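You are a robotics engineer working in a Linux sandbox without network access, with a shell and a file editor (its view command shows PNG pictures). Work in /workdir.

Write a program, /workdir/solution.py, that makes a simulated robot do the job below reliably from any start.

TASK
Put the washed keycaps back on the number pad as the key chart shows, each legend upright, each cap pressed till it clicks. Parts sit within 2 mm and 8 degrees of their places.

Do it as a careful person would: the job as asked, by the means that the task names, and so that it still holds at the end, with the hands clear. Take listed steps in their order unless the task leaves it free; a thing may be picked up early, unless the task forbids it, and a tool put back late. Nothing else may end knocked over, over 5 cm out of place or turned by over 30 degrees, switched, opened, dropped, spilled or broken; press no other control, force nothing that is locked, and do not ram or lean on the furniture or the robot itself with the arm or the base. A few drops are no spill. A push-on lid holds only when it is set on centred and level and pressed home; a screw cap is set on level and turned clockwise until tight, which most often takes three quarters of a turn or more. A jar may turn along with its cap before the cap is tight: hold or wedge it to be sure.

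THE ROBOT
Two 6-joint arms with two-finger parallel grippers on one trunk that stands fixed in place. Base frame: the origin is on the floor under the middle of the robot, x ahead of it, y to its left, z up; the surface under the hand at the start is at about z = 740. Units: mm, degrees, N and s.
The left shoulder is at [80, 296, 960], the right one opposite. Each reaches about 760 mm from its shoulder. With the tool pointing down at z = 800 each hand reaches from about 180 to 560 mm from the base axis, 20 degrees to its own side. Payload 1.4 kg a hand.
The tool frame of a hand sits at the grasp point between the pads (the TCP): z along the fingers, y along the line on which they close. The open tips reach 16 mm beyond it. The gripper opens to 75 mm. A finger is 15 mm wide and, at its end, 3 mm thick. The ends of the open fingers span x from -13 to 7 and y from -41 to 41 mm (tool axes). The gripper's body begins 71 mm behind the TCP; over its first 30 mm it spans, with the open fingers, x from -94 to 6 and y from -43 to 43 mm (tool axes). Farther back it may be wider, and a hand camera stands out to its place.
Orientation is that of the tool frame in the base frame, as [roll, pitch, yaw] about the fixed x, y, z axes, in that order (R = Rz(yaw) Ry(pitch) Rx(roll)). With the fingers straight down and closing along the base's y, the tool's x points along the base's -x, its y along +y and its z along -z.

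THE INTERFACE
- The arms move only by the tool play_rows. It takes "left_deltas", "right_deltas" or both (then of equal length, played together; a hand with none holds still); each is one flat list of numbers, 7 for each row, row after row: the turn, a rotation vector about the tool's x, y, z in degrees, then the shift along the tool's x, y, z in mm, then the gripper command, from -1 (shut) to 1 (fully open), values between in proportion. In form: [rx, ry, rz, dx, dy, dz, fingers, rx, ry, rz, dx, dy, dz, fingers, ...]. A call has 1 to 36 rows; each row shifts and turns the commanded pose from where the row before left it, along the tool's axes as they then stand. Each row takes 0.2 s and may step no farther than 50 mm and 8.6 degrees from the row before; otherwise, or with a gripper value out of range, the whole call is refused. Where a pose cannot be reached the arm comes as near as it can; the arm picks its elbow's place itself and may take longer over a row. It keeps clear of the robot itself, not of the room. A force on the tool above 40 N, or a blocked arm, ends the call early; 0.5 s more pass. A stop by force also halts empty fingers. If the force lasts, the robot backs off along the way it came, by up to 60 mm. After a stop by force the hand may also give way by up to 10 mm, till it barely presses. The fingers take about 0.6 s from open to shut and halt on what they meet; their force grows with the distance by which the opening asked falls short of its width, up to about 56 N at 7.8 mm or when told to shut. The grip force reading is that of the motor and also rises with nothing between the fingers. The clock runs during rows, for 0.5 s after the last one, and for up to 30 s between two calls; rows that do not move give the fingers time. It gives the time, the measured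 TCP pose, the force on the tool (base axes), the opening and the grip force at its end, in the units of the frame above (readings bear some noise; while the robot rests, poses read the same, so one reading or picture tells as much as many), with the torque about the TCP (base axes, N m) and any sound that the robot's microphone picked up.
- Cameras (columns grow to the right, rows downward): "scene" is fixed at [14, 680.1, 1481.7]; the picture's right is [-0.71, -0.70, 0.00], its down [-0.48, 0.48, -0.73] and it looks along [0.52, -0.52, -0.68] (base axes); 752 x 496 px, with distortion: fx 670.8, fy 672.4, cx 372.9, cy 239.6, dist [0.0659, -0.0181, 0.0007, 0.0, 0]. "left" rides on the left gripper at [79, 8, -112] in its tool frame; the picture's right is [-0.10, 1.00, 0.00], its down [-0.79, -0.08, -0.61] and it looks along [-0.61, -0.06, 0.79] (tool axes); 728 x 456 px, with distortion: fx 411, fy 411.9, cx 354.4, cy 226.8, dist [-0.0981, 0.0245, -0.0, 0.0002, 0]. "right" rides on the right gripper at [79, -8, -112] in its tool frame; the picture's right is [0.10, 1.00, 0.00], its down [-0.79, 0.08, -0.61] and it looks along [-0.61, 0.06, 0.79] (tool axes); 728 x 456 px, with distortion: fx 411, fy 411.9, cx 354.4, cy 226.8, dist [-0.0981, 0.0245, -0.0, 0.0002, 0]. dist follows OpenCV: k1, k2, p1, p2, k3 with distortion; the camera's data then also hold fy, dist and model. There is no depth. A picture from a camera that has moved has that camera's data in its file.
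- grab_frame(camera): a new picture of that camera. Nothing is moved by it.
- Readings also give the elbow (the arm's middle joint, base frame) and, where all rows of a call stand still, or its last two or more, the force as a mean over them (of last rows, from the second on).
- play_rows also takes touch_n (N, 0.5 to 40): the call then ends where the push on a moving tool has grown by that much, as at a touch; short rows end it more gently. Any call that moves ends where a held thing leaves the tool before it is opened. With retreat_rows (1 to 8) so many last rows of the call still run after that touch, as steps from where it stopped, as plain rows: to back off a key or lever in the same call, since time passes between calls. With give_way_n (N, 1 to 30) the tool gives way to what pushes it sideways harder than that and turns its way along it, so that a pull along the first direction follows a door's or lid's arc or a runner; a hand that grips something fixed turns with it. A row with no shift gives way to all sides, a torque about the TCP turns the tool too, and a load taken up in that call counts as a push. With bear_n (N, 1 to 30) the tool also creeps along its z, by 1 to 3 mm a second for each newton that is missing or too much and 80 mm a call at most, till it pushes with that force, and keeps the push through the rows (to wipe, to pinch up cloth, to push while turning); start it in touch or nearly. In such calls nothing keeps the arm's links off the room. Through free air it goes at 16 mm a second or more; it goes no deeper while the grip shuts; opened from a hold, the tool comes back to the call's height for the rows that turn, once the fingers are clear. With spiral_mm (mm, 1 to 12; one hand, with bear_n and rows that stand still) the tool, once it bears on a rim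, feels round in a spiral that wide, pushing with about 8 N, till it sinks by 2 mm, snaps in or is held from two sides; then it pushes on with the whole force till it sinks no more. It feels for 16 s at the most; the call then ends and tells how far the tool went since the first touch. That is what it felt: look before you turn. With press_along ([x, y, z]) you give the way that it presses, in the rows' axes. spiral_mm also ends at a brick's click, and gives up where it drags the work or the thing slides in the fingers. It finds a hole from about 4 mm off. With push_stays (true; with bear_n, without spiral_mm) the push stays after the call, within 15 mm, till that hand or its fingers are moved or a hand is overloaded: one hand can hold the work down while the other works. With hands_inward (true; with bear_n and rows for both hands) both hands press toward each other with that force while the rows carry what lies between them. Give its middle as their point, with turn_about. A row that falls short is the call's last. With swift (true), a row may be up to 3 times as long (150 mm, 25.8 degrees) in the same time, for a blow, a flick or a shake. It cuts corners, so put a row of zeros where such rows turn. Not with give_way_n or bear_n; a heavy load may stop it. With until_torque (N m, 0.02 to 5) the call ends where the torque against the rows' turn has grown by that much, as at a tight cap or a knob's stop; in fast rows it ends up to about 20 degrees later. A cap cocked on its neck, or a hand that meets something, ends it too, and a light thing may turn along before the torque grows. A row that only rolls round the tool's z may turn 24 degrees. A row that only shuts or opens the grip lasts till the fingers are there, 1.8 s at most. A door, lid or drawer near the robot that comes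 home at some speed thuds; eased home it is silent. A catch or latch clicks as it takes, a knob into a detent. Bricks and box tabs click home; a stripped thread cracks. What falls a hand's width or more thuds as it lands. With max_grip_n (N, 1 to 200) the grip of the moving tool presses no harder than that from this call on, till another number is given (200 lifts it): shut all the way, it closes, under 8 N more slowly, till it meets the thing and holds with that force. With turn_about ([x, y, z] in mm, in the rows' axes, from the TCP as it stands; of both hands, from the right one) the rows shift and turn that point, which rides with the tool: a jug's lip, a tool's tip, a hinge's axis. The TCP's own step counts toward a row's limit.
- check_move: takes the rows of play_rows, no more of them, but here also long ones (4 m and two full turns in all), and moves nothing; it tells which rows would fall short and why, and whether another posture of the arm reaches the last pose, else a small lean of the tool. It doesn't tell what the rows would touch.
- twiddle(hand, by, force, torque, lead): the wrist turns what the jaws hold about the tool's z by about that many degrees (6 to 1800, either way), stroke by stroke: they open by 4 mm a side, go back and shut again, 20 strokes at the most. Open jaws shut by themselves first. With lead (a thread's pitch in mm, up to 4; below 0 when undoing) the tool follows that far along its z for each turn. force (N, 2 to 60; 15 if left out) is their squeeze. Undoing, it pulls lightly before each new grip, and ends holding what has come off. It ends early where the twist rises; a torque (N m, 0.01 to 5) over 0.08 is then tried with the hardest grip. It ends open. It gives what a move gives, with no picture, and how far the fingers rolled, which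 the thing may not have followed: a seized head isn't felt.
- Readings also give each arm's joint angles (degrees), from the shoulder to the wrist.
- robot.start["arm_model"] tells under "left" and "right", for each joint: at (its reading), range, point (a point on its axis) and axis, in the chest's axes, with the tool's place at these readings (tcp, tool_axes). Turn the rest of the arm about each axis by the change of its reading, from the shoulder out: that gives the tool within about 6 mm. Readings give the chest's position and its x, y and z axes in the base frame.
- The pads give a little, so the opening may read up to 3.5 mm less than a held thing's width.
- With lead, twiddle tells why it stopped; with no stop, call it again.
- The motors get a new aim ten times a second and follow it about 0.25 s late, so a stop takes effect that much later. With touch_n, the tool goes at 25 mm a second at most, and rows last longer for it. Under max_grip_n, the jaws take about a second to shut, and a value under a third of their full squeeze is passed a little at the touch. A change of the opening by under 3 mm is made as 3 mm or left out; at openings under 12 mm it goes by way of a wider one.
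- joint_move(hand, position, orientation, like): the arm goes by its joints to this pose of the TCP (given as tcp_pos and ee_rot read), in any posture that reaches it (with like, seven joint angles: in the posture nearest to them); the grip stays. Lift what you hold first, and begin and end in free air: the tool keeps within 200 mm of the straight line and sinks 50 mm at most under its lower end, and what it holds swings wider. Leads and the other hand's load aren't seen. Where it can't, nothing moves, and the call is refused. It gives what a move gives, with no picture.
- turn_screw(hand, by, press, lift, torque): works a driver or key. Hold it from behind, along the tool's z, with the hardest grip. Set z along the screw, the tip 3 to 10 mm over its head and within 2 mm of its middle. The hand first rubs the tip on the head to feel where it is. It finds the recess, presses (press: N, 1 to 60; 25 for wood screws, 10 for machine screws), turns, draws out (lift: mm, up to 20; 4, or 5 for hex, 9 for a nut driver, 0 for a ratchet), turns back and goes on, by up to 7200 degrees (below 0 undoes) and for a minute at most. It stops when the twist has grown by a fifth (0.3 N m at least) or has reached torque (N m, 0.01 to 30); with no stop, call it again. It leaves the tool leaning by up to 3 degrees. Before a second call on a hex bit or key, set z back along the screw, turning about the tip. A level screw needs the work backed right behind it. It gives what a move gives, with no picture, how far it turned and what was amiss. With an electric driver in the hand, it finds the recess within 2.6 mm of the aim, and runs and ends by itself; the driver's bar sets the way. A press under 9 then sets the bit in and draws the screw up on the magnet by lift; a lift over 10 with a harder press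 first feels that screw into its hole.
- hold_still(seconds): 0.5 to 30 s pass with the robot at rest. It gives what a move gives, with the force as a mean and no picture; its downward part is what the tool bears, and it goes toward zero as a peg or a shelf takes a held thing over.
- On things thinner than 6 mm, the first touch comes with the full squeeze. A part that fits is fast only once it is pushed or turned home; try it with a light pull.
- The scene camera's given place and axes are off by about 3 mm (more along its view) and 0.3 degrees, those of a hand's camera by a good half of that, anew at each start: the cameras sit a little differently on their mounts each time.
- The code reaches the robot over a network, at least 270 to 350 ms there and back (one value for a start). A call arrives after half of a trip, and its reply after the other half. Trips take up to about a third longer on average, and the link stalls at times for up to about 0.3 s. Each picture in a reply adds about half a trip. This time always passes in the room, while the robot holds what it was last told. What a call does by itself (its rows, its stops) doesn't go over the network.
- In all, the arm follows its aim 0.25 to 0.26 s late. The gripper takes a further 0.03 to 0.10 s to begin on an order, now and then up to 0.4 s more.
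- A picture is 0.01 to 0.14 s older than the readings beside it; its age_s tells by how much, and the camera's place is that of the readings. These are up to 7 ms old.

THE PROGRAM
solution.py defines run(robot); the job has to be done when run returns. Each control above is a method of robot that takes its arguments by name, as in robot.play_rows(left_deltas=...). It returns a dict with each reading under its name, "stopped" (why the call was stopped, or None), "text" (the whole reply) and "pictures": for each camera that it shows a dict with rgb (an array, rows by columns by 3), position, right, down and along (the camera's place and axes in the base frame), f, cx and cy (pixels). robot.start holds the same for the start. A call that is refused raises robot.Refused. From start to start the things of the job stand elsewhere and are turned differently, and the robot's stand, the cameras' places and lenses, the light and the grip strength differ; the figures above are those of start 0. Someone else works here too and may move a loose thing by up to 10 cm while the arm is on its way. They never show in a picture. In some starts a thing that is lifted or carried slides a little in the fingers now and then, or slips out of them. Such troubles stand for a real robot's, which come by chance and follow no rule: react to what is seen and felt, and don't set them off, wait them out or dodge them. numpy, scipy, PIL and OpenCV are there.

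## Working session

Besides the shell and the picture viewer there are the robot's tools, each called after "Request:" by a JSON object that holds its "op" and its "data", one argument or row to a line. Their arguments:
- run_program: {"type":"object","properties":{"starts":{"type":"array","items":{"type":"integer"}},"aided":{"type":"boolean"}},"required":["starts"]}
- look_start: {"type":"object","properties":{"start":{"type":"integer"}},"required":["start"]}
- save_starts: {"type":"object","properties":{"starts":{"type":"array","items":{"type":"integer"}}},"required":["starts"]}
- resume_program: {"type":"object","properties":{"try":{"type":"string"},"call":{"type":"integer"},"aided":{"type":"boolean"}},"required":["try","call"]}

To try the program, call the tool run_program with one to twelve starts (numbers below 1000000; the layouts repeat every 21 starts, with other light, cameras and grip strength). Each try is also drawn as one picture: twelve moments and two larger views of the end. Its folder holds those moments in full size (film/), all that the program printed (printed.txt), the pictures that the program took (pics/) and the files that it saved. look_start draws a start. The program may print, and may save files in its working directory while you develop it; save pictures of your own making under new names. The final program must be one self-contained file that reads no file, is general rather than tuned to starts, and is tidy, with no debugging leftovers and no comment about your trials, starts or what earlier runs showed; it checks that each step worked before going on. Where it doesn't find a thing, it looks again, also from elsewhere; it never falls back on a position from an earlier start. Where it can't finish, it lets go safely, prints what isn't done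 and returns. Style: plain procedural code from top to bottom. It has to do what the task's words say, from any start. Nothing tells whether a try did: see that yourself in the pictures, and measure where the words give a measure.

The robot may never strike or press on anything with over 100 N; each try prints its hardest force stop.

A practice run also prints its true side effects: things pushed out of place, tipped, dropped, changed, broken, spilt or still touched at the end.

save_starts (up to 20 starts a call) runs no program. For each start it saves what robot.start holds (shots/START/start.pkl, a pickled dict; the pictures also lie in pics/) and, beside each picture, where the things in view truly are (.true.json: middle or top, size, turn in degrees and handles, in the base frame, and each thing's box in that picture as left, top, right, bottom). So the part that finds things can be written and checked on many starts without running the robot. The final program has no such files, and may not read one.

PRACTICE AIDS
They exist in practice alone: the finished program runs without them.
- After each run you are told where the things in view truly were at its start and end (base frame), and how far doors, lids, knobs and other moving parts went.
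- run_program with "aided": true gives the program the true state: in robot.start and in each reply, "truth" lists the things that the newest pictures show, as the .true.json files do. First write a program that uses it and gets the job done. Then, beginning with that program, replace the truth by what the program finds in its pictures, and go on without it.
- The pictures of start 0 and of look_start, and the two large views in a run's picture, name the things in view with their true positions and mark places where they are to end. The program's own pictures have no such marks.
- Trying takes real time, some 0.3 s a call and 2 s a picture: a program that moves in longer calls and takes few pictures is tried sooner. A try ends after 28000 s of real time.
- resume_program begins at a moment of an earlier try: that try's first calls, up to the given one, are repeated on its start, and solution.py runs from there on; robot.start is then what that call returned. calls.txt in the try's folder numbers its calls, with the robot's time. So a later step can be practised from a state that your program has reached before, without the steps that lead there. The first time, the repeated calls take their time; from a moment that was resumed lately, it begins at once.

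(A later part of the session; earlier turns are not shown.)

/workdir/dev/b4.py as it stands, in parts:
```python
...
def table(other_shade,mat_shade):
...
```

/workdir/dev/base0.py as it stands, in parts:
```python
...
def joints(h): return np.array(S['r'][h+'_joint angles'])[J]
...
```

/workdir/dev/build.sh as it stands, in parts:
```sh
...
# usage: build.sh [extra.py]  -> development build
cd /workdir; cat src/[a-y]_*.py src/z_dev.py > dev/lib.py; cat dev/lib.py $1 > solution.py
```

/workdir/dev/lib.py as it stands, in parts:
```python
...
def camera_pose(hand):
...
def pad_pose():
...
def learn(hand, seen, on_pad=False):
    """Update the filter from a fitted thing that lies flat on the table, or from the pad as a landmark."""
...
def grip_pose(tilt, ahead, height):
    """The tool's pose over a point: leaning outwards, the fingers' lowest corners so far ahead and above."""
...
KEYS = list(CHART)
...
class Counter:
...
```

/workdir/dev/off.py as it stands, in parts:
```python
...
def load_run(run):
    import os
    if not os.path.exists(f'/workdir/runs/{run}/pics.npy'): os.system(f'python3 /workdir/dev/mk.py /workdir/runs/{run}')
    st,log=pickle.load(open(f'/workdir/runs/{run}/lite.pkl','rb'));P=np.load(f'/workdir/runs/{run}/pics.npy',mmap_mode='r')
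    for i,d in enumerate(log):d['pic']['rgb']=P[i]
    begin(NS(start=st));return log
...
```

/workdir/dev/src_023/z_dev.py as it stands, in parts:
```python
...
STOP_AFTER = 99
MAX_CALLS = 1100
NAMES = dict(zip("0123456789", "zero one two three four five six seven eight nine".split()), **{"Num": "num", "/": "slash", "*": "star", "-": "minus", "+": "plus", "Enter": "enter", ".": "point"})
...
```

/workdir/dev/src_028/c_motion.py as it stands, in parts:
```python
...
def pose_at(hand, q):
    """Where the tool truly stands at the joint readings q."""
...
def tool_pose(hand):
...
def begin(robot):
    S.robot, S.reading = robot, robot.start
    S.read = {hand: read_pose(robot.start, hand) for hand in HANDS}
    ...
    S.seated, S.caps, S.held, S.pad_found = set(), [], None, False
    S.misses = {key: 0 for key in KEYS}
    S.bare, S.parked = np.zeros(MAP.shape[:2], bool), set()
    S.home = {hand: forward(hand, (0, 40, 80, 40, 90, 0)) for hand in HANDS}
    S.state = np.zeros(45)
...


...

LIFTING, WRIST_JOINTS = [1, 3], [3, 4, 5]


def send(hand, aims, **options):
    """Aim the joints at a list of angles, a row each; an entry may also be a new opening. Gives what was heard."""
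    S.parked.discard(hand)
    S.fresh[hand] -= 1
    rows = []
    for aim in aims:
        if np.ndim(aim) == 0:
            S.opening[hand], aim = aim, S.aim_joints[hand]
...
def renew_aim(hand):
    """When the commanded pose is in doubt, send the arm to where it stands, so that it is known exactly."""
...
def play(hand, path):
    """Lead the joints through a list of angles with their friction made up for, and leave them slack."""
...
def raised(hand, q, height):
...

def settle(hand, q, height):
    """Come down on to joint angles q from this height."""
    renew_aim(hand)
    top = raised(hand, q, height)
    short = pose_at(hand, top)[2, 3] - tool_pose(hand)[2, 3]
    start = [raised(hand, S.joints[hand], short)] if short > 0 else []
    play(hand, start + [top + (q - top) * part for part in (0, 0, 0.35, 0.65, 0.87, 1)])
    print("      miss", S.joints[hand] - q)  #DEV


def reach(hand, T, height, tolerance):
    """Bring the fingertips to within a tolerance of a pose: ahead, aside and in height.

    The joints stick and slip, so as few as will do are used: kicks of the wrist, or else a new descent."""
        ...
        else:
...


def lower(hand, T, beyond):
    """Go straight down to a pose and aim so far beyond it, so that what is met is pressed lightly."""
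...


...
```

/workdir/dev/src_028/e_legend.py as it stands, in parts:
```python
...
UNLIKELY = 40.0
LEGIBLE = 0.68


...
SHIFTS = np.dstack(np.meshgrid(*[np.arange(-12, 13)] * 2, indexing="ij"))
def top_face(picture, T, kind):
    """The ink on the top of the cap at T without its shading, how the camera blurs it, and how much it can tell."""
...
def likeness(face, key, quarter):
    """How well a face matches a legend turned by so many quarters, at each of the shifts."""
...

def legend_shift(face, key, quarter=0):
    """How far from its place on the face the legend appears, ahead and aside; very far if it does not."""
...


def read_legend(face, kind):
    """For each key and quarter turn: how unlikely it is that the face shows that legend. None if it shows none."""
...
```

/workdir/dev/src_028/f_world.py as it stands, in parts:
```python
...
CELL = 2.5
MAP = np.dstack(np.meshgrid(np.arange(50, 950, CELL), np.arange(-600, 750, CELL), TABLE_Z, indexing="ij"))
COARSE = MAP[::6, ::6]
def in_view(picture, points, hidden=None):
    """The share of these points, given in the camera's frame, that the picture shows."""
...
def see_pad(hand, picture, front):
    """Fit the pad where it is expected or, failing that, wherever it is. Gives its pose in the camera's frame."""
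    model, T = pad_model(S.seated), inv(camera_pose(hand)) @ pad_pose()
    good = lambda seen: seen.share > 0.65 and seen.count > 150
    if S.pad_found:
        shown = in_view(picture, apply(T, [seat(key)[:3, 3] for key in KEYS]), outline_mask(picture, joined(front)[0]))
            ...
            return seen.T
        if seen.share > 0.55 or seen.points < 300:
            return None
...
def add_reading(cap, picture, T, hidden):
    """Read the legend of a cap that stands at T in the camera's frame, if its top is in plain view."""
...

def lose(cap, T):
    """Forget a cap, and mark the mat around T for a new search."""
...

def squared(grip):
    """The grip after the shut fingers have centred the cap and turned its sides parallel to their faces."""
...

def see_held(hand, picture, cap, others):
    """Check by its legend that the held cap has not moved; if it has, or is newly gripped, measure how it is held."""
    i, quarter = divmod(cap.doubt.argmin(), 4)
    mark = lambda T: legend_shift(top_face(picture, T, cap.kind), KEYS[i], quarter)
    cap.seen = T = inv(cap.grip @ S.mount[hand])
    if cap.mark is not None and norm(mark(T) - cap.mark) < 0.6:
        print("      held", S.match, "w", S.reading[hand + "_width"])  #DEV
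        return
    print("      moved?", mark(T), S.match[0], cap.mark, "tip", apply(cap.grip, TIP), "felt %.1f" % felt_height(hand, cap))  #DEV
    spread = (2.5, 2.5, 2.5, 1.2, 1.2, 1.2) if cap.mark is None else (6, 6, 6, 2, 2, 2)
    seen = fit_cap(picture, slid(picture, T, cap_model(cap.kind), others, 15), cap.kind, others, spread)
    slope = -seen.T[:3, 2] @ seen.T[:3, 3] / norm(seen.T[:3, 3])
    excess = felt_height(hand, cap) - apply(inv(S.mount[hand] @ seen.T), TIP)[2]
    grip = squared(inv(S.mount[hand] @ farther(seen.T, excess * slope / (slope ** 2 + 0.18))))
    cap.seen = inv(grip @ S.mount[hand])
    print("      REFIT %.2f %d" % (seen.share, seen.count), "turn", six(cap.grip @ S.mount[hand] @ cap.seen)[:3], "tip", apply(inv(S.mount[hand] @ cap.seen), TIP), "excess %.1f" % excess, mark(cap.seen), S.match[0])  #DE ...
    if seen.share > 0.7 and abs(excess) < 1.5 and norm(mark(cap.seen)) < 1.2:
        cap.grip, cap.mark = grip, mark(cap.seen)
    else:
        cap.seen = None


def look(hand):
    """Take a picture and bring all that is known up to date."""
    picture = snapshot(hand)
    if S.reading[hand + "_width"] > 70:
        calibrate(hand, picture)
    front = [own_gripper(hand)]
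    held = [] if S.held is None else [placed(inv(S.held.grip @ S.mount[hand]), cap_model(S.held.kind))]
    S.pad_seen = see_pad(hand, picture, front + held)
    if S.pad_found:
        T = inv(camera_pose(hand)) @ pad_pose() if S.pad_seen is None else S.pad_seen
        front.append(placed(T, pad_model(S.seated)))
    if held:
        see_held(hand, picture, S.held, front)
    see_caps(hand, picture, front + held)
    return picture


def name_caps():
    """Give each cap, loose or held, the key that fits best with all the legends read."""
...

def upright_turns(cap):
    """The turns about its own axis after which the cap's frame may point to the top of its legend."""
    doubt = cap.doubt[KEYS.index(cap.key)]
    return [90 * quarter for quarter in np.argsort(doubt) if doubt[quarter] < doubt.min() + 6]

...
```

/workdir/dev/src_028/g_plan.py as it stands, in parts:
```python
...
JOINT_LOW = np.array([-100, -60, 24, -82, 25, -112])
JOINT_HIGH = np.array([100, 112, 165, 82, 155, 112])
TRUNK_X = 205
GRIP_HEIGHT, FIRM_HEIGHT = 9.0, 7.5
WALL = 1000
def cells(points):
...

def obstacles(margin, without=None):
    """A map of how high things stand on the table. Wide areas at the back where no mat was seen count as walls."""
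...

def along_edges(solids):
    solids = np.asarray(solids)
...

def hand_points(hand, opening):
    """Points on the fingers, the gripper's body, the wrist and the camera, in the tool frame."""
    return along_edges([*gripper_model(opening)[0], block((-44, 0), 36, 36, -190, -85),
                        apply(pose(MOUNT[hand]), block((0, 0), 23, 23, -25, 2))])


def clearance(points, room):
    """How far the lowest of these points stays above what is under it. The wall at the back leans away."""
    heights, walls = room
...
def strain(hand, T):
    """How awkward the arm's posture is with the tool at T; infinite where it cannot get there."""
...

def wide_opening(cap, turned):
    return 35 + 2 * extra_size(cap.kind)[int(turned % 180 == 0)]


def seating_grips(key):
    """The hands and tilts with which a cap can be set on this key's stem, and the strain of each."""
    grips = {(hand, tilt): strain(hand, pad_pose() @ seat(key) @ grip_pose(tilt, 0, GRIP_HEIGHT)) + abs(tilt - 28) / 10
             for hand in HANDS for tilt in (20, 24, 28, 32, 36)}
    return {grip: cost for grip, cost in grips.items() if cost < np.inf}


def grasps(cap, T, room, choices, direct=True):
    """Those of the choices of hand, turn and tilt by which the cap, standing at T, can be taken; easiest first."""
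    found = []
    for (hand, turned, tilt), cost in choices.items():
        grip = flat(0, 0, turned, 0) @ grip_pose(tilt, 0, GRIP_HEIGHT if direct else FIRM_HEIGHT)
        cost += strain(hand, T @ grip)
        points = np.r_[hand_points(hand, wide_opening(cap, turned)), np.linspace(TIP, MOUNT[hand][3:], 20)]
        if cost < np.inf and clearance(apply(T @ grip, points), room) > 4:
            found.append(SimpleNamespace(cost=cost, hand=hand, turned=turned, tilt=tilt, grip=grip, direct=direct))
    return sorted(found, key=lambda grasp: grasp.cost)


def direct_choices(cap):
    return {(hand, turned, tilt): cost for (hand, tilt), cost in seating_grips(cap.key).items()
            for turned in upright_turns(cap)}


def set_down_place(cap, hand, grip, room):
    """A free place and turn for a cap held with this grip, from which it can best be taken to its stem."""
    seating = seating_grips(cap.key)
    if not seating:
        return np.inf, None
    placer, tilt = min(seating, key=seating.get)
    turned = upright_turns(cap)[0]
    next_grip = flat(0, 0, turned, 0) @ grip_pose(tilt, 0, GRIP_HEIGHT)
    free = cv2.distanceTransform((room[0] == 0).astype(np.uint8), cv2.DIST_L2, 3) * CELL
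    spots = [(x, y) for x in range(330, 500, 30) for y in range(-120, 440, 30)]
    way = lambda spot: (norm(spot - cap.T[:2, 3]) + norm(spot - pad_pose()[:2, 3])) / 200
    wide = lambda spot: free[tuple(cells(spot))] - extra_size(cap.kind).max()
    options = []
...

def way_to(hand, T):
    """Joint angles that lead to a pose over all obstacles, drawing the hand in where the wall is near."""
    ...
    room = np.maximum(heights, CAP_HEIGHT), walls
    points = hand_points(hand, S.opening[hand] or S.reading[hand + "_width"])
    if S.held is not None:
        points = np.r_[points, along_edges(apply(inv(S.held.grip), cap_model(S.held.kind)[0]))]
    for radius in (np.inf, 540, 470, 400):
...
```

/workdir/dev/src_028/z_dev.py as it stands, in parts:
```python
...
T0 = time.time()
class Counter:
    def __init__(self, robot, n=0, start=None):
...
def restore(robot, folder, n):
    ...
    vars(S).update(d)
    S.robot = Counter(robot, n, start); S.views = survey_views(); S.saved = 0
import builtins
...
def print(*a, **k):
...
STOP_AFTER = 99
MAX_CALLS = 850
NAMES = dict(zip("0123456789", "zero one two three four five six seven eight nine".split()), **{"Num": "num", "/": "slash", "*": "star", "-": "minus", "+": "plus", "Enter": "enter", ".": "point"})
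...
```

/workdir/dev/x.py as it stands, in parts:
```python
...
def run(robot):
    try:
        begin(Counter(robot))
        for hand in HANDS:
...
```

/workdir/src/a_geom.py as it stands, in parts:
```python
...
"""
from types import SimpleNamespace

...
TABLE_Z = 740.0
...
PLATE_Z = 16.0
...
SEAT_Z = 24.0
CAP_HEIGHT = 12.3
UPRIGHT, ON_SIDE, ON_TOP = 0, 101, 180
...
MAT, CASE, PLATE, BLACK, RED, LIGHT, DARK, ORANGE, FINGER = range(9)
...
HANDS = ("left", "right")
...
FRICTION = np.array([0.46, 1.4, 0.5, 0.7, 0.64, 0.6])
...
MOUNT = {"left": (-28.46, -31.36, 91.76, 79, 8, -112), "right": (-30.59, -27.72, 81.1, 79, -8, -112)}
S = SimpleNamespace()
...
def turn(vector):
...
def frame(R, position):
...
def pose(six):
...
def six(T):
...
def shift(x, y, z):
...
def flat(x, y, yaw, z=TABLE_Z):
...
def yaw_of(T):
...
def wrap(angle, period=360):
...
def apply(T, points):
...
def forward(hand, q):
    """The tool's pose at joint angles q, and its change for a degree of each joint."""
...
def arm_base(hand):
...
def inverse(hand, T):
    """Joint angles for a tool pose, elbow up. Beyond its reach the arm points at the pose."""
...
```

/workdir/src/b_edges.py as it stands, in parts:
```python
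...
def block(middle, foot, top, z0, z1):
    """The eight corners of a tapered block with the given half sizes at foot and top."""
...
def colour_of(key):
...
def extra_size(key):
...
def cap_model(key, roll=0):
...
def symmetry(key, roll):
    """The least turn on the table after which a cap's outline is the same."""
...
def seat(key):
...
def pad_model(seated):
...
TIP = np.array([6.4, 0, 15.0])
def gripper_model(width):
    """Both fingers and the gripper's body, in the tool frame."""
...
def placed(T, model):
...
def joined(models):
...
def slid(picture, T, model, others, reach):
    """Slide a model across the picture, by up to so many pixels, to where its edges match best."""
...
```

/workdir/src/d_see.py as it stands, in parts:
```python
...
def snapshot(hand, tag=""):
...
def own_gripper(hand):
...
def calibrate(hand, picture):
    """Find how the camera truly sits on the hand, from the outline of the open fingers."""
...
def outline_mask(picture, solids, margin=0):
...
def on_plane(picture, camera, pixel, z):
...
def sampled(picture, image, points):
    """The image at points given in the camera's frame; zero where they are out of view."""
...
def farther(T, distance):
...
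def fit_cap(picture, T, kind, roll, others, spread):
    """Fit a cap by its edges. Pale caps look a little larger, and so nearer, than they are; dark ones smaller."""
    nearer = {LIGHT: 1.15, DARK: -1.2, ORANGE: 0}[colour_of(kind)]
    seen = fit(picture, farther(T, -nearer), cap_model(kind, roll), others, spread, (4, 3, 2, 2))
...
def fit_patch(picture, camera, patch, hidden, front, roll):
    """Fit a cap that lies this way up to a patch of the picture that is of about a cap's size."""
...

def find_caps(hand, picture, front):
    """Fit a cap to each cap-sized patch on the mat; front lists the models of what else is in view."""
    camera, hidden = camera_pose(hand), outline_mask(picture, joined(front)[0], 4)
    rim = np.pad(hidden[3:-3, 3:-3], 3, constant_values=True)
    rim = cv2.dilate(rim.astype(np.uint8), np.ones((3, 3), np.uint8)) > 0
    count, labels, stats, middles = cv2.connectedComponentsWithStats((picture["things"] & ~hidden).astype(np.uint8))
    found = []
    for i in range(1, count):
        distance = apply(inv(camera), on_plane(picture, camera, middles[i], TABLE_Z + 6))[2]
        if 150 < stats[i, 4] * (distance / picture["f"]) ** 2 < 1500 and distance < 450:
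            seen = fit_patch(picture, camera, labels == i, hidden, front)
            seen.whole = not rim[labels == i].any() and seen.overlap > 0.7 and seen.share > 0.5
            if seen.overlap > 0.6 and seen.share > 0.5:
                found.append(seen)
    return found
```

```bash
cd /workdir && python3 - <<'EOF'
import re
def sub(path, old, new, count=1):
    s=open(path).read()
    assert s.count(old)>=1, (path, old)
    assert count!=1 or s.count(old)==1, (path, old, s.count(old))
    open(path,'w').write(s.replace(old,new))
p='src/c_motion.py'
sub(p,'''    S.misses = {key: 0 for key in KEYS}
''','''    S.tries, S.trim, S.pad_before = Counter(), np.zeros(6), None
''')
sub(p,'''LIFTING, WRIST_JOINTS = [1, 3], [3, 4, 5]

''','''LIFTING, WRIST_JOINTS = [1, 3], [3, 4, 5]
FIRM, GENTLE = 25, 4


def friction(hand):
    """How far each joint's aim must lead it before it moves. The shoulder's grows as the arm reaches out."""
    radius = norm((S.aim[hand][:3, 3] - arm_base(hand))[:2])
    return FRICTION + (0, np.interp(radius, (250, 340, 470, 640), (-0.7, -0.28, 0.02, 0.3)), 0, 0, 0, 0)

''')
EOF
grep -n "FRICTION" src/*.py
```

```text
src/a_geom.py:36:FRICTION = np.array([0.46, 1.4, 0.5, 0.7, 0.64, 0.6])
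src/c_motion.py:116:    return FRICTION + (0, np.interp(radius, (250, 340, 470, 640), (-0.7, -0.28, 0.02, 0.3)), 0, 0, 0, 0)
src/c_motion.py:164:        aims.append(q + side * FRICTION)
src/c_motion.py:166:    if (abs(S.joints[hand] - path[-1]) > FRICTION + 0.6).any():
src/c_motion.py:226:            send(hand, [q + step + np.sign(step) * kick * FRICTION] * 3 + [q + step])
src/c_motion.py:237:    return send(hand, [p + np.sign(past - q) * FRICTION for p in path])
src/c_motion.py:243:    aim = S.joints[hand] + give * force + FRICTION * (0, 1, 1, 0, 0, 0)
```

```bash
cd /workdir && cat > dev/ed.py <<'EOF'
def sub(path, old, new, count=1):
    s=open('/workdir/src/'+path).read()
    assert s.count(old)==count, (path, old, s.count(old))
    open('/workdir/src/'+path,'w').write(s.replace(old,new))
def between(path, start, end, new):
    s=open('/workdir/src/'+path).read()
    i=s.index(start); j=s.index(end,i+1) if end else len(s)
    open('/workdir/src/'+path,'w').write(s[:i]+new+s[j:])
EOF
python3 - <<'EOF'
import sys; sys.path.insert(0,'/workdir/dev')
from ed import *
p='c_motion.py'
sub('a_geom.py','from types import','from collections import Counter\nfrom types import')
sub(p,'''def friction(hand):
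    """How far each joint's aim must lead it before it moves. The shoulder's grows as the arm reaches out."""
    radius = norm((S.aim[hand][:3, 3] - arm_base(hand))[:2])
''','''def friction(hand, q):
    """How far each joint's aim must lead it before it moves. The shoulder's grows as the arm reaches out."""
    radius = norm((forward(hand, q)[0][:3, 3] - arm_base(hand))[:2])
''')
sub(p,'''        aims.append(q + side * FRICTION)
    send(hand, aims + aims[-1:] + path[-1:])
''','''        aims.append(q + side * friction(hand, q))
    send(hand, aims + aims[-1:] + path[-1:], max_grip_n=GENTLE)
''')
between(p,'def settle','def reach','''def settle(hand, q, height):
    """Come down on to joint angles q from this height, allowing for how far the last descents here missed."""
    renew_aim(hand)
    end = q - S.trim
    top = raised(hand, end, height)
    short = pose_at(hand, top)[2, 3] - tool_pose(hand)[2, 3]
    start = [raised(hand, S.joints[hand], short)] if short > 0 else []
    play(hand, start + [top + (end - top) * part for part in (0, 0, 0.35, 0.65, 0.87, 1)])
    S.trim = S.trim + np.clip(S.joints[hand] - q, -1, 1) * (0, 0.5, 0.15, 0.3, 0, 0)
    print("      miss", S.joints[hand] - q)  #DEV


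''')
sub(p,'def lower(hand, T, beyond):','def lower(hand, T, beyond, squeeze=GENTLE):')
sub(p,'''[p + np.sign(past - q) * FRICTION for p in path])''','''[p + np.sign(past - q) * friction(hand, q) for p in path], max_grip_n=squeeze)''')
sub(p,'''force + FRICTION * (0, 1, 1, 0, 0, 0)''','''force + friction(hand, S.joints[hand]) * (0, 1, 1, 0, 0, 0)''')
sub('z_dev.py','class Counter:','class Counted:')
sub('z_dev.py','S.robot = Counter(','S.robot = Counted(')
sub('z_dev.py','MAX_CALLS = 850','MAX_CALLS = 1100')
EOF
sed -i 's/Counter(robot)/Counted(robot)/' dev/r1.py dev/x.py; cat dev/c3.py | head -50
```

```text
import sys; sys.path.insert(0,'dev')
from off import *
R=sum((pickle.load(open('dev/blobs%s.pkl.out'%x,'rb')) for x in 'AB'),[])
cls=lambda r:0 if r['t']['tilt']<20 else 1 if r['t']['tilt']<150 else 2
for lo,hi in((0,190),(190,250),(250,340)):
  for a,b,m in((1,0,0),(0,1,0),(1,2,0),(1,4,0),(1,2,0.08),(1,4,.1)):
    M=np.zeros((3,3),int)
    for r in R:
        if lo<=r['dist']<hi:M[cls(r),0 if r['leg'] else np.argmax([a*f[0]+b*f[1]+m*(i==0) for i,f in enumerate(r['f'])])]+=1
    print(lo,hi,(a,b,m),*M)
print('legend read',[(c,sum(r['leg'] for r in R if cls(r)==c),sum(cls(r)==c for r in R)) for c in range(3)])
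E={}
for r in R:
    if cls(r)==1 and r['dist']<250:E.setdefault((r['run'],r['key']),[]).append(round(wrap(r['f'][1][4]-r['t']['yaw'])))
for k,v in E.items():print(k,v)
```

```bash
cd /workdir && python3 - <<'EOF'
import sys; sys.path.insert(0,'/workdir/dev')
from ed import *
sub('d_see.py','ORANGE: 0}','ORANGE: 1.15}')
sub('d_see.py','''    nearer = {LIGHT: 1.15, DARK: -1.2, ORANGE: 1.15}[colour_of(kind)]''','''    nearer = -1.2 if colour_of(kind) == DARK else 1.15''')
between('d_see.py','def find_caps',None,'''def find_caps(hand, picture, front):
    """Fit a cap to each cap-sized patch on the mat; front lists the models of what else is in view."""
    camera, hidden = camera_pose(hand), outline_mask(picture, joined(front)[0], 4)
    rim = np.pad(hidden[3:-3, 3:-3], 3, constant_values=True)
    rim = cv2.dilate(rim.astype(np.uint8), np.ones((3, 3), np.uint8)) > 0
    count, labels, stats, middles = cv2.connectedComponentsWithStats((picture["things"] & ~hidden).astype(np.uint8))
    found = []
    for i in range(1, count):
        distance = apply(inv(camera), on_plane(picture, camera, middles[i], TABLE_Z + 6))[2]
        if not 150 < stats[i, 4] * (distance / picture["f"]) ** 2 < 1500 or distance > 450:
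            continue
        patch = labels == i
        whole = rim[patch].sum() < 0.8 * np.sqrt(stats[i, 4])
        seen = fit_patch(picture, camera, patch, hidden, front, UPRIGHT)
        if whole and norm(seen.T[:3, 3]) < 340 and read_legend(top_face(picture, seen.T, seen.kind), seen.kind) is None:
            seen = max([seen] + [fit_patch(picture, camera, patch, hidden, front, roll) for roll in (ON_SIDE, ON_TOP)],
                       key=merit)
        seen.whole = whole and seen.overlap > 0.7
        if seen.overlap > 0.6 and seen.share > 0.5:
            found.append(seen)
    return found


''')
between('e_legend.py','def legend_shift','def read_legend','''def legend_shift(face, key, quarter=0, least=0.68):
    """How far from its place on the face the legend appears, ahead and aside; very far if it does not."""
    match = likeness(face, key, quarter)
    S.match = match.max(), SHIFTS.reshape(-1, 2)[match.argmax()] / 4  #DEV
    return SHIFTS.reshape(-1, 2)[match.argmax()] / 4 if match.max() > least else np.full(2, 99.0)


''')
sub('e_legend.py','LEGIBLE = 0.68\n','')
p='f_world.py'
sub(p,'''    good = lambda seen: seen.share > 0.65 and seen.count > 150
''','''    good = lambda seen: seen.share > 0.66 - 0.008 * len(S.seated) and seen.count > 150
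''')
sub(p,'if seen.share > 0.55 or seen.points < 300','if seen.share > 0.45 or seen.points < 300')
between(p,'def lose','def squared','''def model_of(cap, T):
    return placed(T, cap_model(cap.kind, cap.roll))


def forget(cap):
    S.caps = [other for other in S.caps if other is not cap]


def is_listed(cap):
    return any(other is cap for other in S.caps)


def lose(cap, T):
    """Forget a cap, and mark the mat around T for a new search."""
    print("   LOSE", cap.key, cap.roll, T[:3, 3])  #DEV
    forget(cap)
    if cap.read or cap.roll:
        S.unknown[norm(COARSE[..., :2] - T[:2, 3], axis=2) < 130] = 3


def new_cap(kind, roll, T):
    doubt = np.array([[10.0 * (colour_of(key) != colour_of(kind))] * 4 for key in KEYS])
    return SimpleNamespace(kind=kind, roll=roll, T=T, doubt=doubt, key=None, read=False, distance=np.inf, seen=None)


def note_cap(hand, picture, seen, cap, hidden):
    """Enter a fitted cap in the list of loose caps; cap is the entry that it is thought to belong to."""
    T, distance = camera_pose(hand) @ seen.T, norm(seen.T[:3, 3]) + (0 if seen.whole else 300)
    twist = lambda: wrap(yaw_of(T) - yaw_of(cap.T), symmetry(cap.kind, cap.roll))
    if cap is not None and ((seen.kind, seen.roll) != (cap.kind, cap.roll) or abs(twist()) > 20):
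        if distance > max(cap.distance, 220):
            return
        forget(cap)
    if not is_listed(cap):
        cap = new_cap(seen.kind, seen.roll, T)
        S.caps.append(cap)
    yaw = yaw_of(cap.T) + twist()
    if distance < cap.distance + 60 or distance < 220:
        cap.T, cap.distance = flat(*T[:2, 3], yaw), distance
    cap.seen = seen.T @ flat(0, 0, yaw - yaw_of(T), 0)
    if seen.share > 0.6 and not cap.roll:
        add_reading(cap, picture, cap.seen, hidden)


def follow_cap(picture, to_camera, cap, front):
    """Fit a listed cap where it is expected, if that is near and in view."""
    T, model = to_camera @ cap.T, cap_model(cap.kind, cap.roll)
    if T[2, 3] > 250 or in_view(picture, apply(T, model[0])) < 0.7:
        return None
    others = front + [model_of(other, to_camera @ other.T) for other in S.caps
                      if other is not cap and norm(other.T - cap.T) < 60]
    seen = fit_cap(picture, slid(picture, T, model, others, 18), cap.kind, cap.roll, others, (1.5, 1.5, 6, 4, 4, 4))
    seen.whole, seen.cap = True, cap
    trusted = cap.read or cap.roll and -T[:3, 2] @ T[:3, 3] < 0.6 * norm(T[:3, 3])
    return seen if seen.count > 25 and seen.share > (0.6 if trusted else 0.85) else None


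def see_caps(hand, picture, front):
    """Follow the listed caps, find those that are new in the picture, and forget those whose places are bare."""
    to_camera, hidden = inv(camera_pose(hand)), outline_mask(picture, joined(front)[0])
    followed = []
    for cap in sorted(S.caps, key=lambda cap: (not cap.read, cap.distance)):
        cap.seen, seen = None, follow_cap(picture, to_camera, cap, front)
        if seen is not None and any(norm((seen.T - other.T)[:3, 3]) < 13 for other in followed):
            forget(cap)
        elif seen is not None:
            followed.append(seen)
    found = find_caps(hand, picture, front + [model_of(seen, seen.T) for seen in followed])
    for seen in followed + found:
        if seen.whole and seen.share > 0.75 and not seen.roll:
            learn(hand, seen)
    for seen in followed:
        note_cap(hand, picture, seen, seen.cap, hidden)
    to_camera = inv(camera_pose(hand))
    for seen in found:
        gap = lambda cap: norm((cap.T - camera_pose(hand) @ seen.T)[:2, 3])
        near = [cap for cap in S.caps if gap(cap) < (22 if cap.seen is None else 13)]
        if all(cap.seen is None for cap in near):
            note_cap(hand, picture, seen, min(near, key=gap, default=None), hidden)
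    bare, around = ~picture["things"] & ~hidden, block((0, 0), 7, 4, 0, CAP_HEIGHT)
    for cap in S.caps:
        if cap.seen is None and in_view(picture, apply(to_camera @ cap.T, around), ~bare) > 0.95:
            lose(cap, cap.T)
    points = apply(to_camera, MAP)
    S.bare |= (sampled(picture, bare, points) > 0.99) & (points[..., 2] < 600)


def felt_height(hand, cap):
    """How high on its tapered sides the fingers hold the cap, by how far they have closed."""
    extra = extra_size(cap.kind)[abs(cap.grip[:2, 1]).argmax()]
    return (17.95 + 2 * extra - S.reading[hand + "_width"] - 0.016 * S.reading[hand + "_finger_force"]) / 0.4


''')
between(p,'def see_held','def upright_turns','''def see_held(hand, picture, cap, others):
    """Check by its legend that the held cap has not moved; if it has, or is newly gripped, measure how it is held."""
    i, quarter = divmod(cap.doubt.argmin(), 4)
    mark = lambda T: legend_shift(top_face(picture, T, cap.kind), KEYS[i], quarter, 0.3)
    cap.seen = T = inv(cap.grip @ S.mount[hand])
    if cap.roll or cap.mark is not None and norm(mark(T) - cap.mark) < 0.6:
        print("      held", S.match, "w", S.reading[hand + "_width"])  #DEV
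        return
    print("      moved?", mark(T), S.match[0], cap.mark, "tip", apply(cap.grip, TIP), "felt %.1f" % felt_height(hand, cap))  #DEV
    spread = (2.5, 2.5, 2.5, 1.2, 1.2, 1.2) if cap.mark is None else (6, 6, 6, 2, 2, 2)
    seen = fit_cap(picture, slid(picture, T, cap_model(cap.kind), others, 15), cap.kind, UPRIGHT, others, spread)
    slope = -seen.T[:3, 2] @ seen.T[:3, 3] / norm(seen.T[:3, 3])
    excess = felt_height(hand, cap) - apply(inv(S.mount[hand] @ seen.T), TIP)[2]
    grip = squared(inv(S.mount[hand] @ farther(seen.T, excess * slope / (slope ** 2 + 0.18))))
    cap.seen = inv(grip @ S.mount[hand])
    print("      REFIT %.2f %d" % (seen.share, seen.count), "turn", six(cap.grip @ S.mount[hand] @ cap.seen)[:3], "tip", apply(inv(S.mount[hand] @ cap.seen), TIP), "excess %.1f" % excess, mark(cap.seen), S.match[0])  #DEV
    if seen.share > 0.55 and abs(excess) < 2.2 and norm(mark(cap.seen)) < 2.1:
        cap.grip, cap.mark = grip, mark(cap.seen)
    else:
        cap.seen = None


def look(hand):
    """Take a picture and bring all that is known up to date."""
    picture = snapshot(hand)
    if S.reading[hand + "_width"] > 70:
        calibrate(hand, picture)
    front = [own_gripper(hand)]
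    held = [] if S.held is None else [model_of(S.held, inv(S.held.grip @ S.mount[hand]))]
    S.pad_seen = see_pad(hand, picture, front + held)
    if S.pad_found:
        T = inv(camera_pose(hand)) @ pad_pose() if S.pad_seen is None else S.pad_seen
        front.append(placed(T, pad_model(S.seated)))
    if held:
        see_held(hand, picture, S.held, front)
    see_caps(hand, picture, front + held)
    name_caps()
    return picture


def name_caps():
    """Give each upright cap, loose or held, the key that fits best with all the legends read."""
    caps = S.caps + ([] if S.held is None else [S.held])
    for cap in caps:
        cap.key = None
    caps = [cap for cap in caps if not cap.roll and (cap.read or cap.distance < 420)]
    keys = [key for key in KEYS if key not in S.seated]
    if caps and keys:
        doubts = [[cap.doubt[KEYS.index(key)].min() + cap.distance / 200 + 3 * (not cap.read) for key in keys]
                  for cap in caps]
        for i, j in zip(*linear_sum_assignment(doubts)):
            caps[i].key = keys[j]


''')
sub(p,'''    doubt = cap.doubt[KEYS.index(cap.key)]
''','''    doubt = np.zeros(4) if cap.key is None else cap.doubt[KEYS.index(cap.key)]
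''')
EOF
grep -h "held (" runs/028*/out.txt | sed 's/.*held (\([0-9.]*\),.*/\1/' | sort -n | awk '{a[NR]=$1} END{print NR,a[1],a[int(NR*.01)],a[int(NR*.05)],a[int(NR*.5)]}'
```

```text
730 0.69613785 0.71736413 0.78182536 0.910081
```

```bash
cd /workdir && python3 - <<'EOF'
import sys; sys.path.insert(0,'/workdir/dev')
from ed import *
p='f_world.py'
between(p,'def name_caps','    if caps and keys','''def name_caps():
    """Give each loose upright cap the key that fits best with all the legends read."""
    for cap in S.caps:
        cap.key = None
    caps = [cap for cap in S.caps if not cap.roll and (cap.read or cap.distance < 420)]
    keys = [key for key in KEYS if key not in S.seated and (S.held is None or key != S.held.key)]
''')
p='g_plan.py'
sub(p,'GRIP_HEIGHT, FIRM_HEIGHT = 9.0, 7.5','GRIP_HEIGHT, LOW_GRIP, FINGER_WIDTH = 9.0, 6.0, 11.7')
between(p,'def obstacles','def along_edges','''def height_map(solids):
    heights = np.zeros(MAP.shape[:2], np.float32)
    for solid in sorted(solids, key=lambda solid: solid[:, 2].max()):
        outline = cv2.convexHull(cells(solid)[:, ::-1].astype(np.int32))
        cv2.fillConvexPoly(heights, outline, solid[:, 2].max() - TABLE_Z)
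    return heights


def obstacles(margin, without=None):
    """A map of how high things stand on the table. Wide areas at the back where no mat was seen count as walls."""
    pad = pad_pose()
    unseen = ~S.bare & (MAP[..., 0] > 600) & (norm(MAP - pad[:3, 3], axis=2) > 80)
    walls = cv2.morphologyEx(unseen.astype(np.uint8), cv2.MORPH_OPEN, np.ones((25, 25), np.uint8))
    solids = [model_of(cap, cap.T)[0][0] for cap in S.caps if cap is not without]
    solids += [apply(pad, block((5, 0), (63, 47), (63, 47), 0, PLATE_Z)),
               apply(pad, block((0, 0), (48, 38), (48, 38), 0, SEAT_Z + CAP_HEIGHT))]
    disc = lambda radius: cv2.getStructuringElement(cv2.MORPH_ELLIPSE, (2 * round(radius / CELL) + 1,) * 2)
    return cv2.dilate(height_map(solids), disc(margin)), cv2.dilate(walls, disc(12))


''')
between(p,'def hand_points','def clearance','''@cache
def hand_points(hand, opening):
    """Points on the fingers, the gripper's body, the wrist and the camera, in the tool frame."""
    return along_edges([*gripper_model(opening)[0][:4], block((-44, 0), (50, 48), (50, 48), -101, -62),
                        block((-44, 0), 36, 36, -190, -101), apply(pose(MOUNT[hand]), block((0, 0), 23, 23, -25, 2))])


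''')
sub('a_geom.py','from types import','from functools import cache\nfrom itertools import product\nfrom types import')
between(p,'def wide_opening','def way_to','''def wide_opening(cap, turned):
    return round(np.ptp(model_of(cap, flat(0, 0, -turned))[0][..., 1]) + 17)


def new_grasp(hand, turned, tilt, cost=0, ahead=0, direct=False, release=None):
    """A direct grasp holds the cap high, to seat it; others hold it low, to move it or, by a change of tilt, roll it."""
    low = ahead - 6 * (1 - tilt / 45), LOW_GRIP + FINGER_WIDTH * np.sin(np.radians(max(-tilt, 0)))
    grip = flat(0, 0, turned, 0) @ grip_pose(tilt, *((0, GRIP_HEIGHT) if direct else low))
    return SimpleNamespace(hand=hand, turned=turned, tilt=tilt, cost=cost, grip=grip, direct=direct, release=release)


def seating_grasps(key, turns=(0,)):
    """The grasps with which a cap can be set on this key's stem, easiest first."""
    found = []
    for hand, tilt in product(HANDS, (20, 24, 28, 32, 36)):
        cost = strain(hand, pad_pose() @ seat(key) @ grip_pose(tilt, 0, GRIP_HEIGHT)) + abs(tilt - 28) / 10
        found += [new_grasp(hand, turned, tilt, cost, direct=True) for turned in turns if cost < np.inf]
    return sorted(found, key=lambda grasp: grasp.cost)


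def rolling_grasps(cap, hand):
    """Groups of grasps by which a tipped cap can be rolled a quarter turn towards standing upright."""
    forwards, backwards = ((45, -28), (41, -30), (36, -35)), ((-28, 45), (-24, 46), (-18, 48))
    ways = [(0, forwards), (180, backwards)]
    if cap.roll == ON_TOP:
        ways = product(range(0, 360, symmetry(cap.kind, cap.roll)), (forwards, backwards))
    return [[new_grasp(hand, turned, tilt, i / 2, release=release) for i, (tilt, release) in enumerate(tilts)]
            for turned, tilts in ways]


def moving_grasps(hand, skews, aheads):
    """Groups of grasps by which a cap can be moved; one that stands askew is turned as the fingers close."""
    return [[new_grasp(hand, turned + skew, tilt, 3 + abs(tilt - 22) / 15 + abs(skew) / 10 + abs(ahead) / 4, ahead)
             for tilt, skew, ahead in product((-20, -8, 4, 12, 20, 28, 35, 41, 45, 48), skews, aheads)]
            for turned in (0, 90, 180, 270)]


def easiest(cap, T, room, grasps):
    """The easiest of these grasps by which the cap, standing at T, can be taken. Those tried before count less."""
    best = None
    for grasp in grasps:
        cost = grasp.cost + strain(grasp.hand, T @ grasp.grip) + 1.5 * S.tries[cap.key, grasp.hand, grasp.turned, grasp.tilt]
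        if cost < (np.inf if best is None else best.cost):
            sight = np.linspace(TIP, MOUNT[grasp.hand][3:], 20)
            points = np.r_[hand_points(grasp.hand, wide_opening(cap, grasp.turned)), sight]
            if clearance(apply(T @ grasp.grip, points), room) > 4:
                best = SimpleNamespace(**dict(vars(grasp), cost=cost))
    return best


def rolled(cap, grip, tilt):
    """The tool's pose over the place on which it sets the cap down with this new tilt."""
    T = grip_pose(tilt, 0, 0)
    corners = model_of(cap, T @ inv(grip))[0][0]
    return shift(*-np.r_[corners[:, :2].mean(0), min(corners[:, 2].min(), -FINGER_WIDTH * np.sin(np.radians(max(-tilt, 0))) - 2)]) @ T


def set_down_place(cap, hand, grip, room, rolling=False):
    """A free place and turn for a cap held with this grip, from which it can best be taken next; and its cost."""
    seating = seating_grasps(cap.key, upright_turns(cap)) if cap.key else []
    then = seating[0] if seating else new_grasp(hand, 0, 20 if rolling else 45)
    free = cv2.distanceTransform((room[0] == 0).astype(np.uint8), cv2.DIST_L2, 3) * CELL * S.bare
    options = []
    for spot in np.array(list(product(range(270, 500, 30), range(-120, 440, 30))), float):
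        wide = free[tuple(cells(spot))] - extra_size(cap.kind).max()
        cost = (norm(spot - cap.T[:2, 3]) + norm(spot - pad_pose()[:2, 3])) / 200 + max(35 - wide, 0) / 8
        for T in (flat(*spot, yaw) for yaw in range(0, 360, 20) if wide > 20):
            q = inverse(hand, T @ grip)
            if (q > JOINT_LOW + 5).all() and (q < JOINT_HIGH - 5).all():
                after = inverse(then.hand, T @ then.grip)
                beyond = np.maximum(JOINT_LOW + 10 - after, after - JOINT_HIGH + 10).max()
                options.append((cost + (q[5] / 90) ** 2 + (after[5] / 90) ** 2 + (10 if beyond > 0 else 0)
                                + (max(60 - min(q[2], after[2]), 0) / 12) ** 2, T))
    best = np.inf, None
    for cost, T in sorted(options, key=lambda option: option[0])[:200]:
        if cost > best[0]:
            break
        if strain(hand, T @ grip) < np.inf and clearance(apply(T @ grip, hand_points(hand, 54)), room) > 1:
            best = min(best, (cost + (0 if easiest(cap, T, room, [then]) else 10), T), key=lambda option: option[0])
    return best


def best_grasp(cap):
    """The grasp that takes the cap straight to its stem or, failing that, to a better place or way up on the mat."""
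    room = obstacles(4, cap)
    best = easiest(cap, cap.T, room, seating_grasps(cap.key, upright_turns(cap)) if cap.key else [])
    if best is not None and best.cost < 6:
        return best
    stages = [lambda hand: rolling_grasps(cap, hand) if cap.roll else [],
              lambda hand: moving_grasps(hand, [0], [0]),
              lambda hand: moving_grasps(hand, (0, 14, -14, 28, -28), (0, 4, -7))]
    for stage in stages:
        for group in stage("left") + stage("right"):
            grasp = easiest(cap, cap.T, room, group)
            if grasp is not None:
                rolling = grasp.release is not None
                grip = rolled(cap, grasp.grip, grasp.release) if rolling else squared(grasp.grip)
                grasp.cost += set_down_place(cap, grasp.hand, grip, room, rolling)[0]
                best = grasp if grasp.cost < (np.inf if best is None else best.cost) else best
        if best is not None and stage is not stages[0] or cap.roll and best is not None:
            return best
    return None


def heading_to(hand, place):
    x, y = place[:2] - arm_base(hand)[:2]
    return np.degrees(np.arctan2(y, x))


def best_rake(cap):
    """For a cap that cannot be gripped: a hand, and a pose of its shut fingers flat behind the cap, to draw it near."""
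    room, options = obstacles(4, cap), []
    for hand, skew, side, tilt, beyond in product(HANDS, (0, 20, -20), (90, -90), (30, 40, 50, 55, 60), (16, 10, 4)):
        along = flat(*cap.T[:2, 3], heading_to(hand, cap.T[:3, 3]) + skew)
        R = turn((0, 180 - tilt, 0)) @ turn((0, 0, side))
        T = along @ frame(R, (beyond, 0, 7) - R @ (0, 0, TIP[2]))
        cost = strain(hand, T) + tilt / 30 + abs(skew) / 20 + (16 - beyond) * 0.7
        points = np.r_[hand_points(hand, 0), apply(inv(T) @ along, [(0, y, 4) for y in (-9, 0, 9)])]
        way = -45 * along[:3, 0]
        if cost < np.inf and all(clearance(apply(T, points) + way * part, room) > 2 for part in (0, 0.25, 0.5, 0.75, 1)):
            options.append(SimpleNamespace(cost=cost, hand=hand, T=T, way=way))
    return min(options, key=lambda option: option.cost, default=None)


def close_view(place, hands=HANDS):
    """A hand and a pose from which its camera sees a place on the table closely and steeply."""
    options = []
    for hand, tilt in product(hands, (8, -8, 20, 32)):
        T = flat(*place[:2], heading_to(hand, place)) @ grip_pose(tilt, -25 - 2.5 * (tilt - 8), 70)
        if clearance(apply(T, hand_points(hand, 75)), obstacles(4)) > 0:
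            options.append((strain(hand, T) / 3 + abs(tilt - 8) / 6 + (hand in S.parked), hand, T))
    return min((option for option in options if option[0] < np.inf), key=lambda option: option[0], default=[None] * 3)[1:]


''')
sub(p,'''along_edges(apply(inv(S.held.grip), cap_model(S.held.kind)[0]))''','''along_edges(model_of(S.held, inv(S.held.grip))[0])''')
sub(p,'''hand_points(hand, S.opening[hand] or S.reading[hand + "_width"])''','''hand_points(hand, round(S.opening[hand] or S.reading[hand + "_width"]))''')
sub(p,'''    renew_aim(hand)
    path = way_to(hand, T)
''','''    renew_aim(hand)
    S.trim, path = np.zeros(6), way_to(hand, T)
''')
EOF
python3 --version
```

```text
Python 3.13.15
```

```bash
cd /workdir && grep -h "stopped\|left the" runs/028*/out.txt | sed 's/.*\[\x27/[/' | cut -c1-160 | sed 's/[0-9.]\+/N/g' | sort | uniq -c | sort -rn | head -20
```

```text
      8 [stopped in row N (left hand): the held thing left the tool; the commanded pose is now the measured one']
      2 [stops so far: N', 'stopped in row N (left hand): the held thing left the tool; the commanded pose is now the measured one']
      2 [heard: snap', 'stops so far: N', 'stopped in row N (right hand): the arm was blocked; the commanded pose is now the measured one']
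      1 [heard: thud', 'stopped in row N (left hand): the held thing left the tool; the commanded pose is now the measured one']
```

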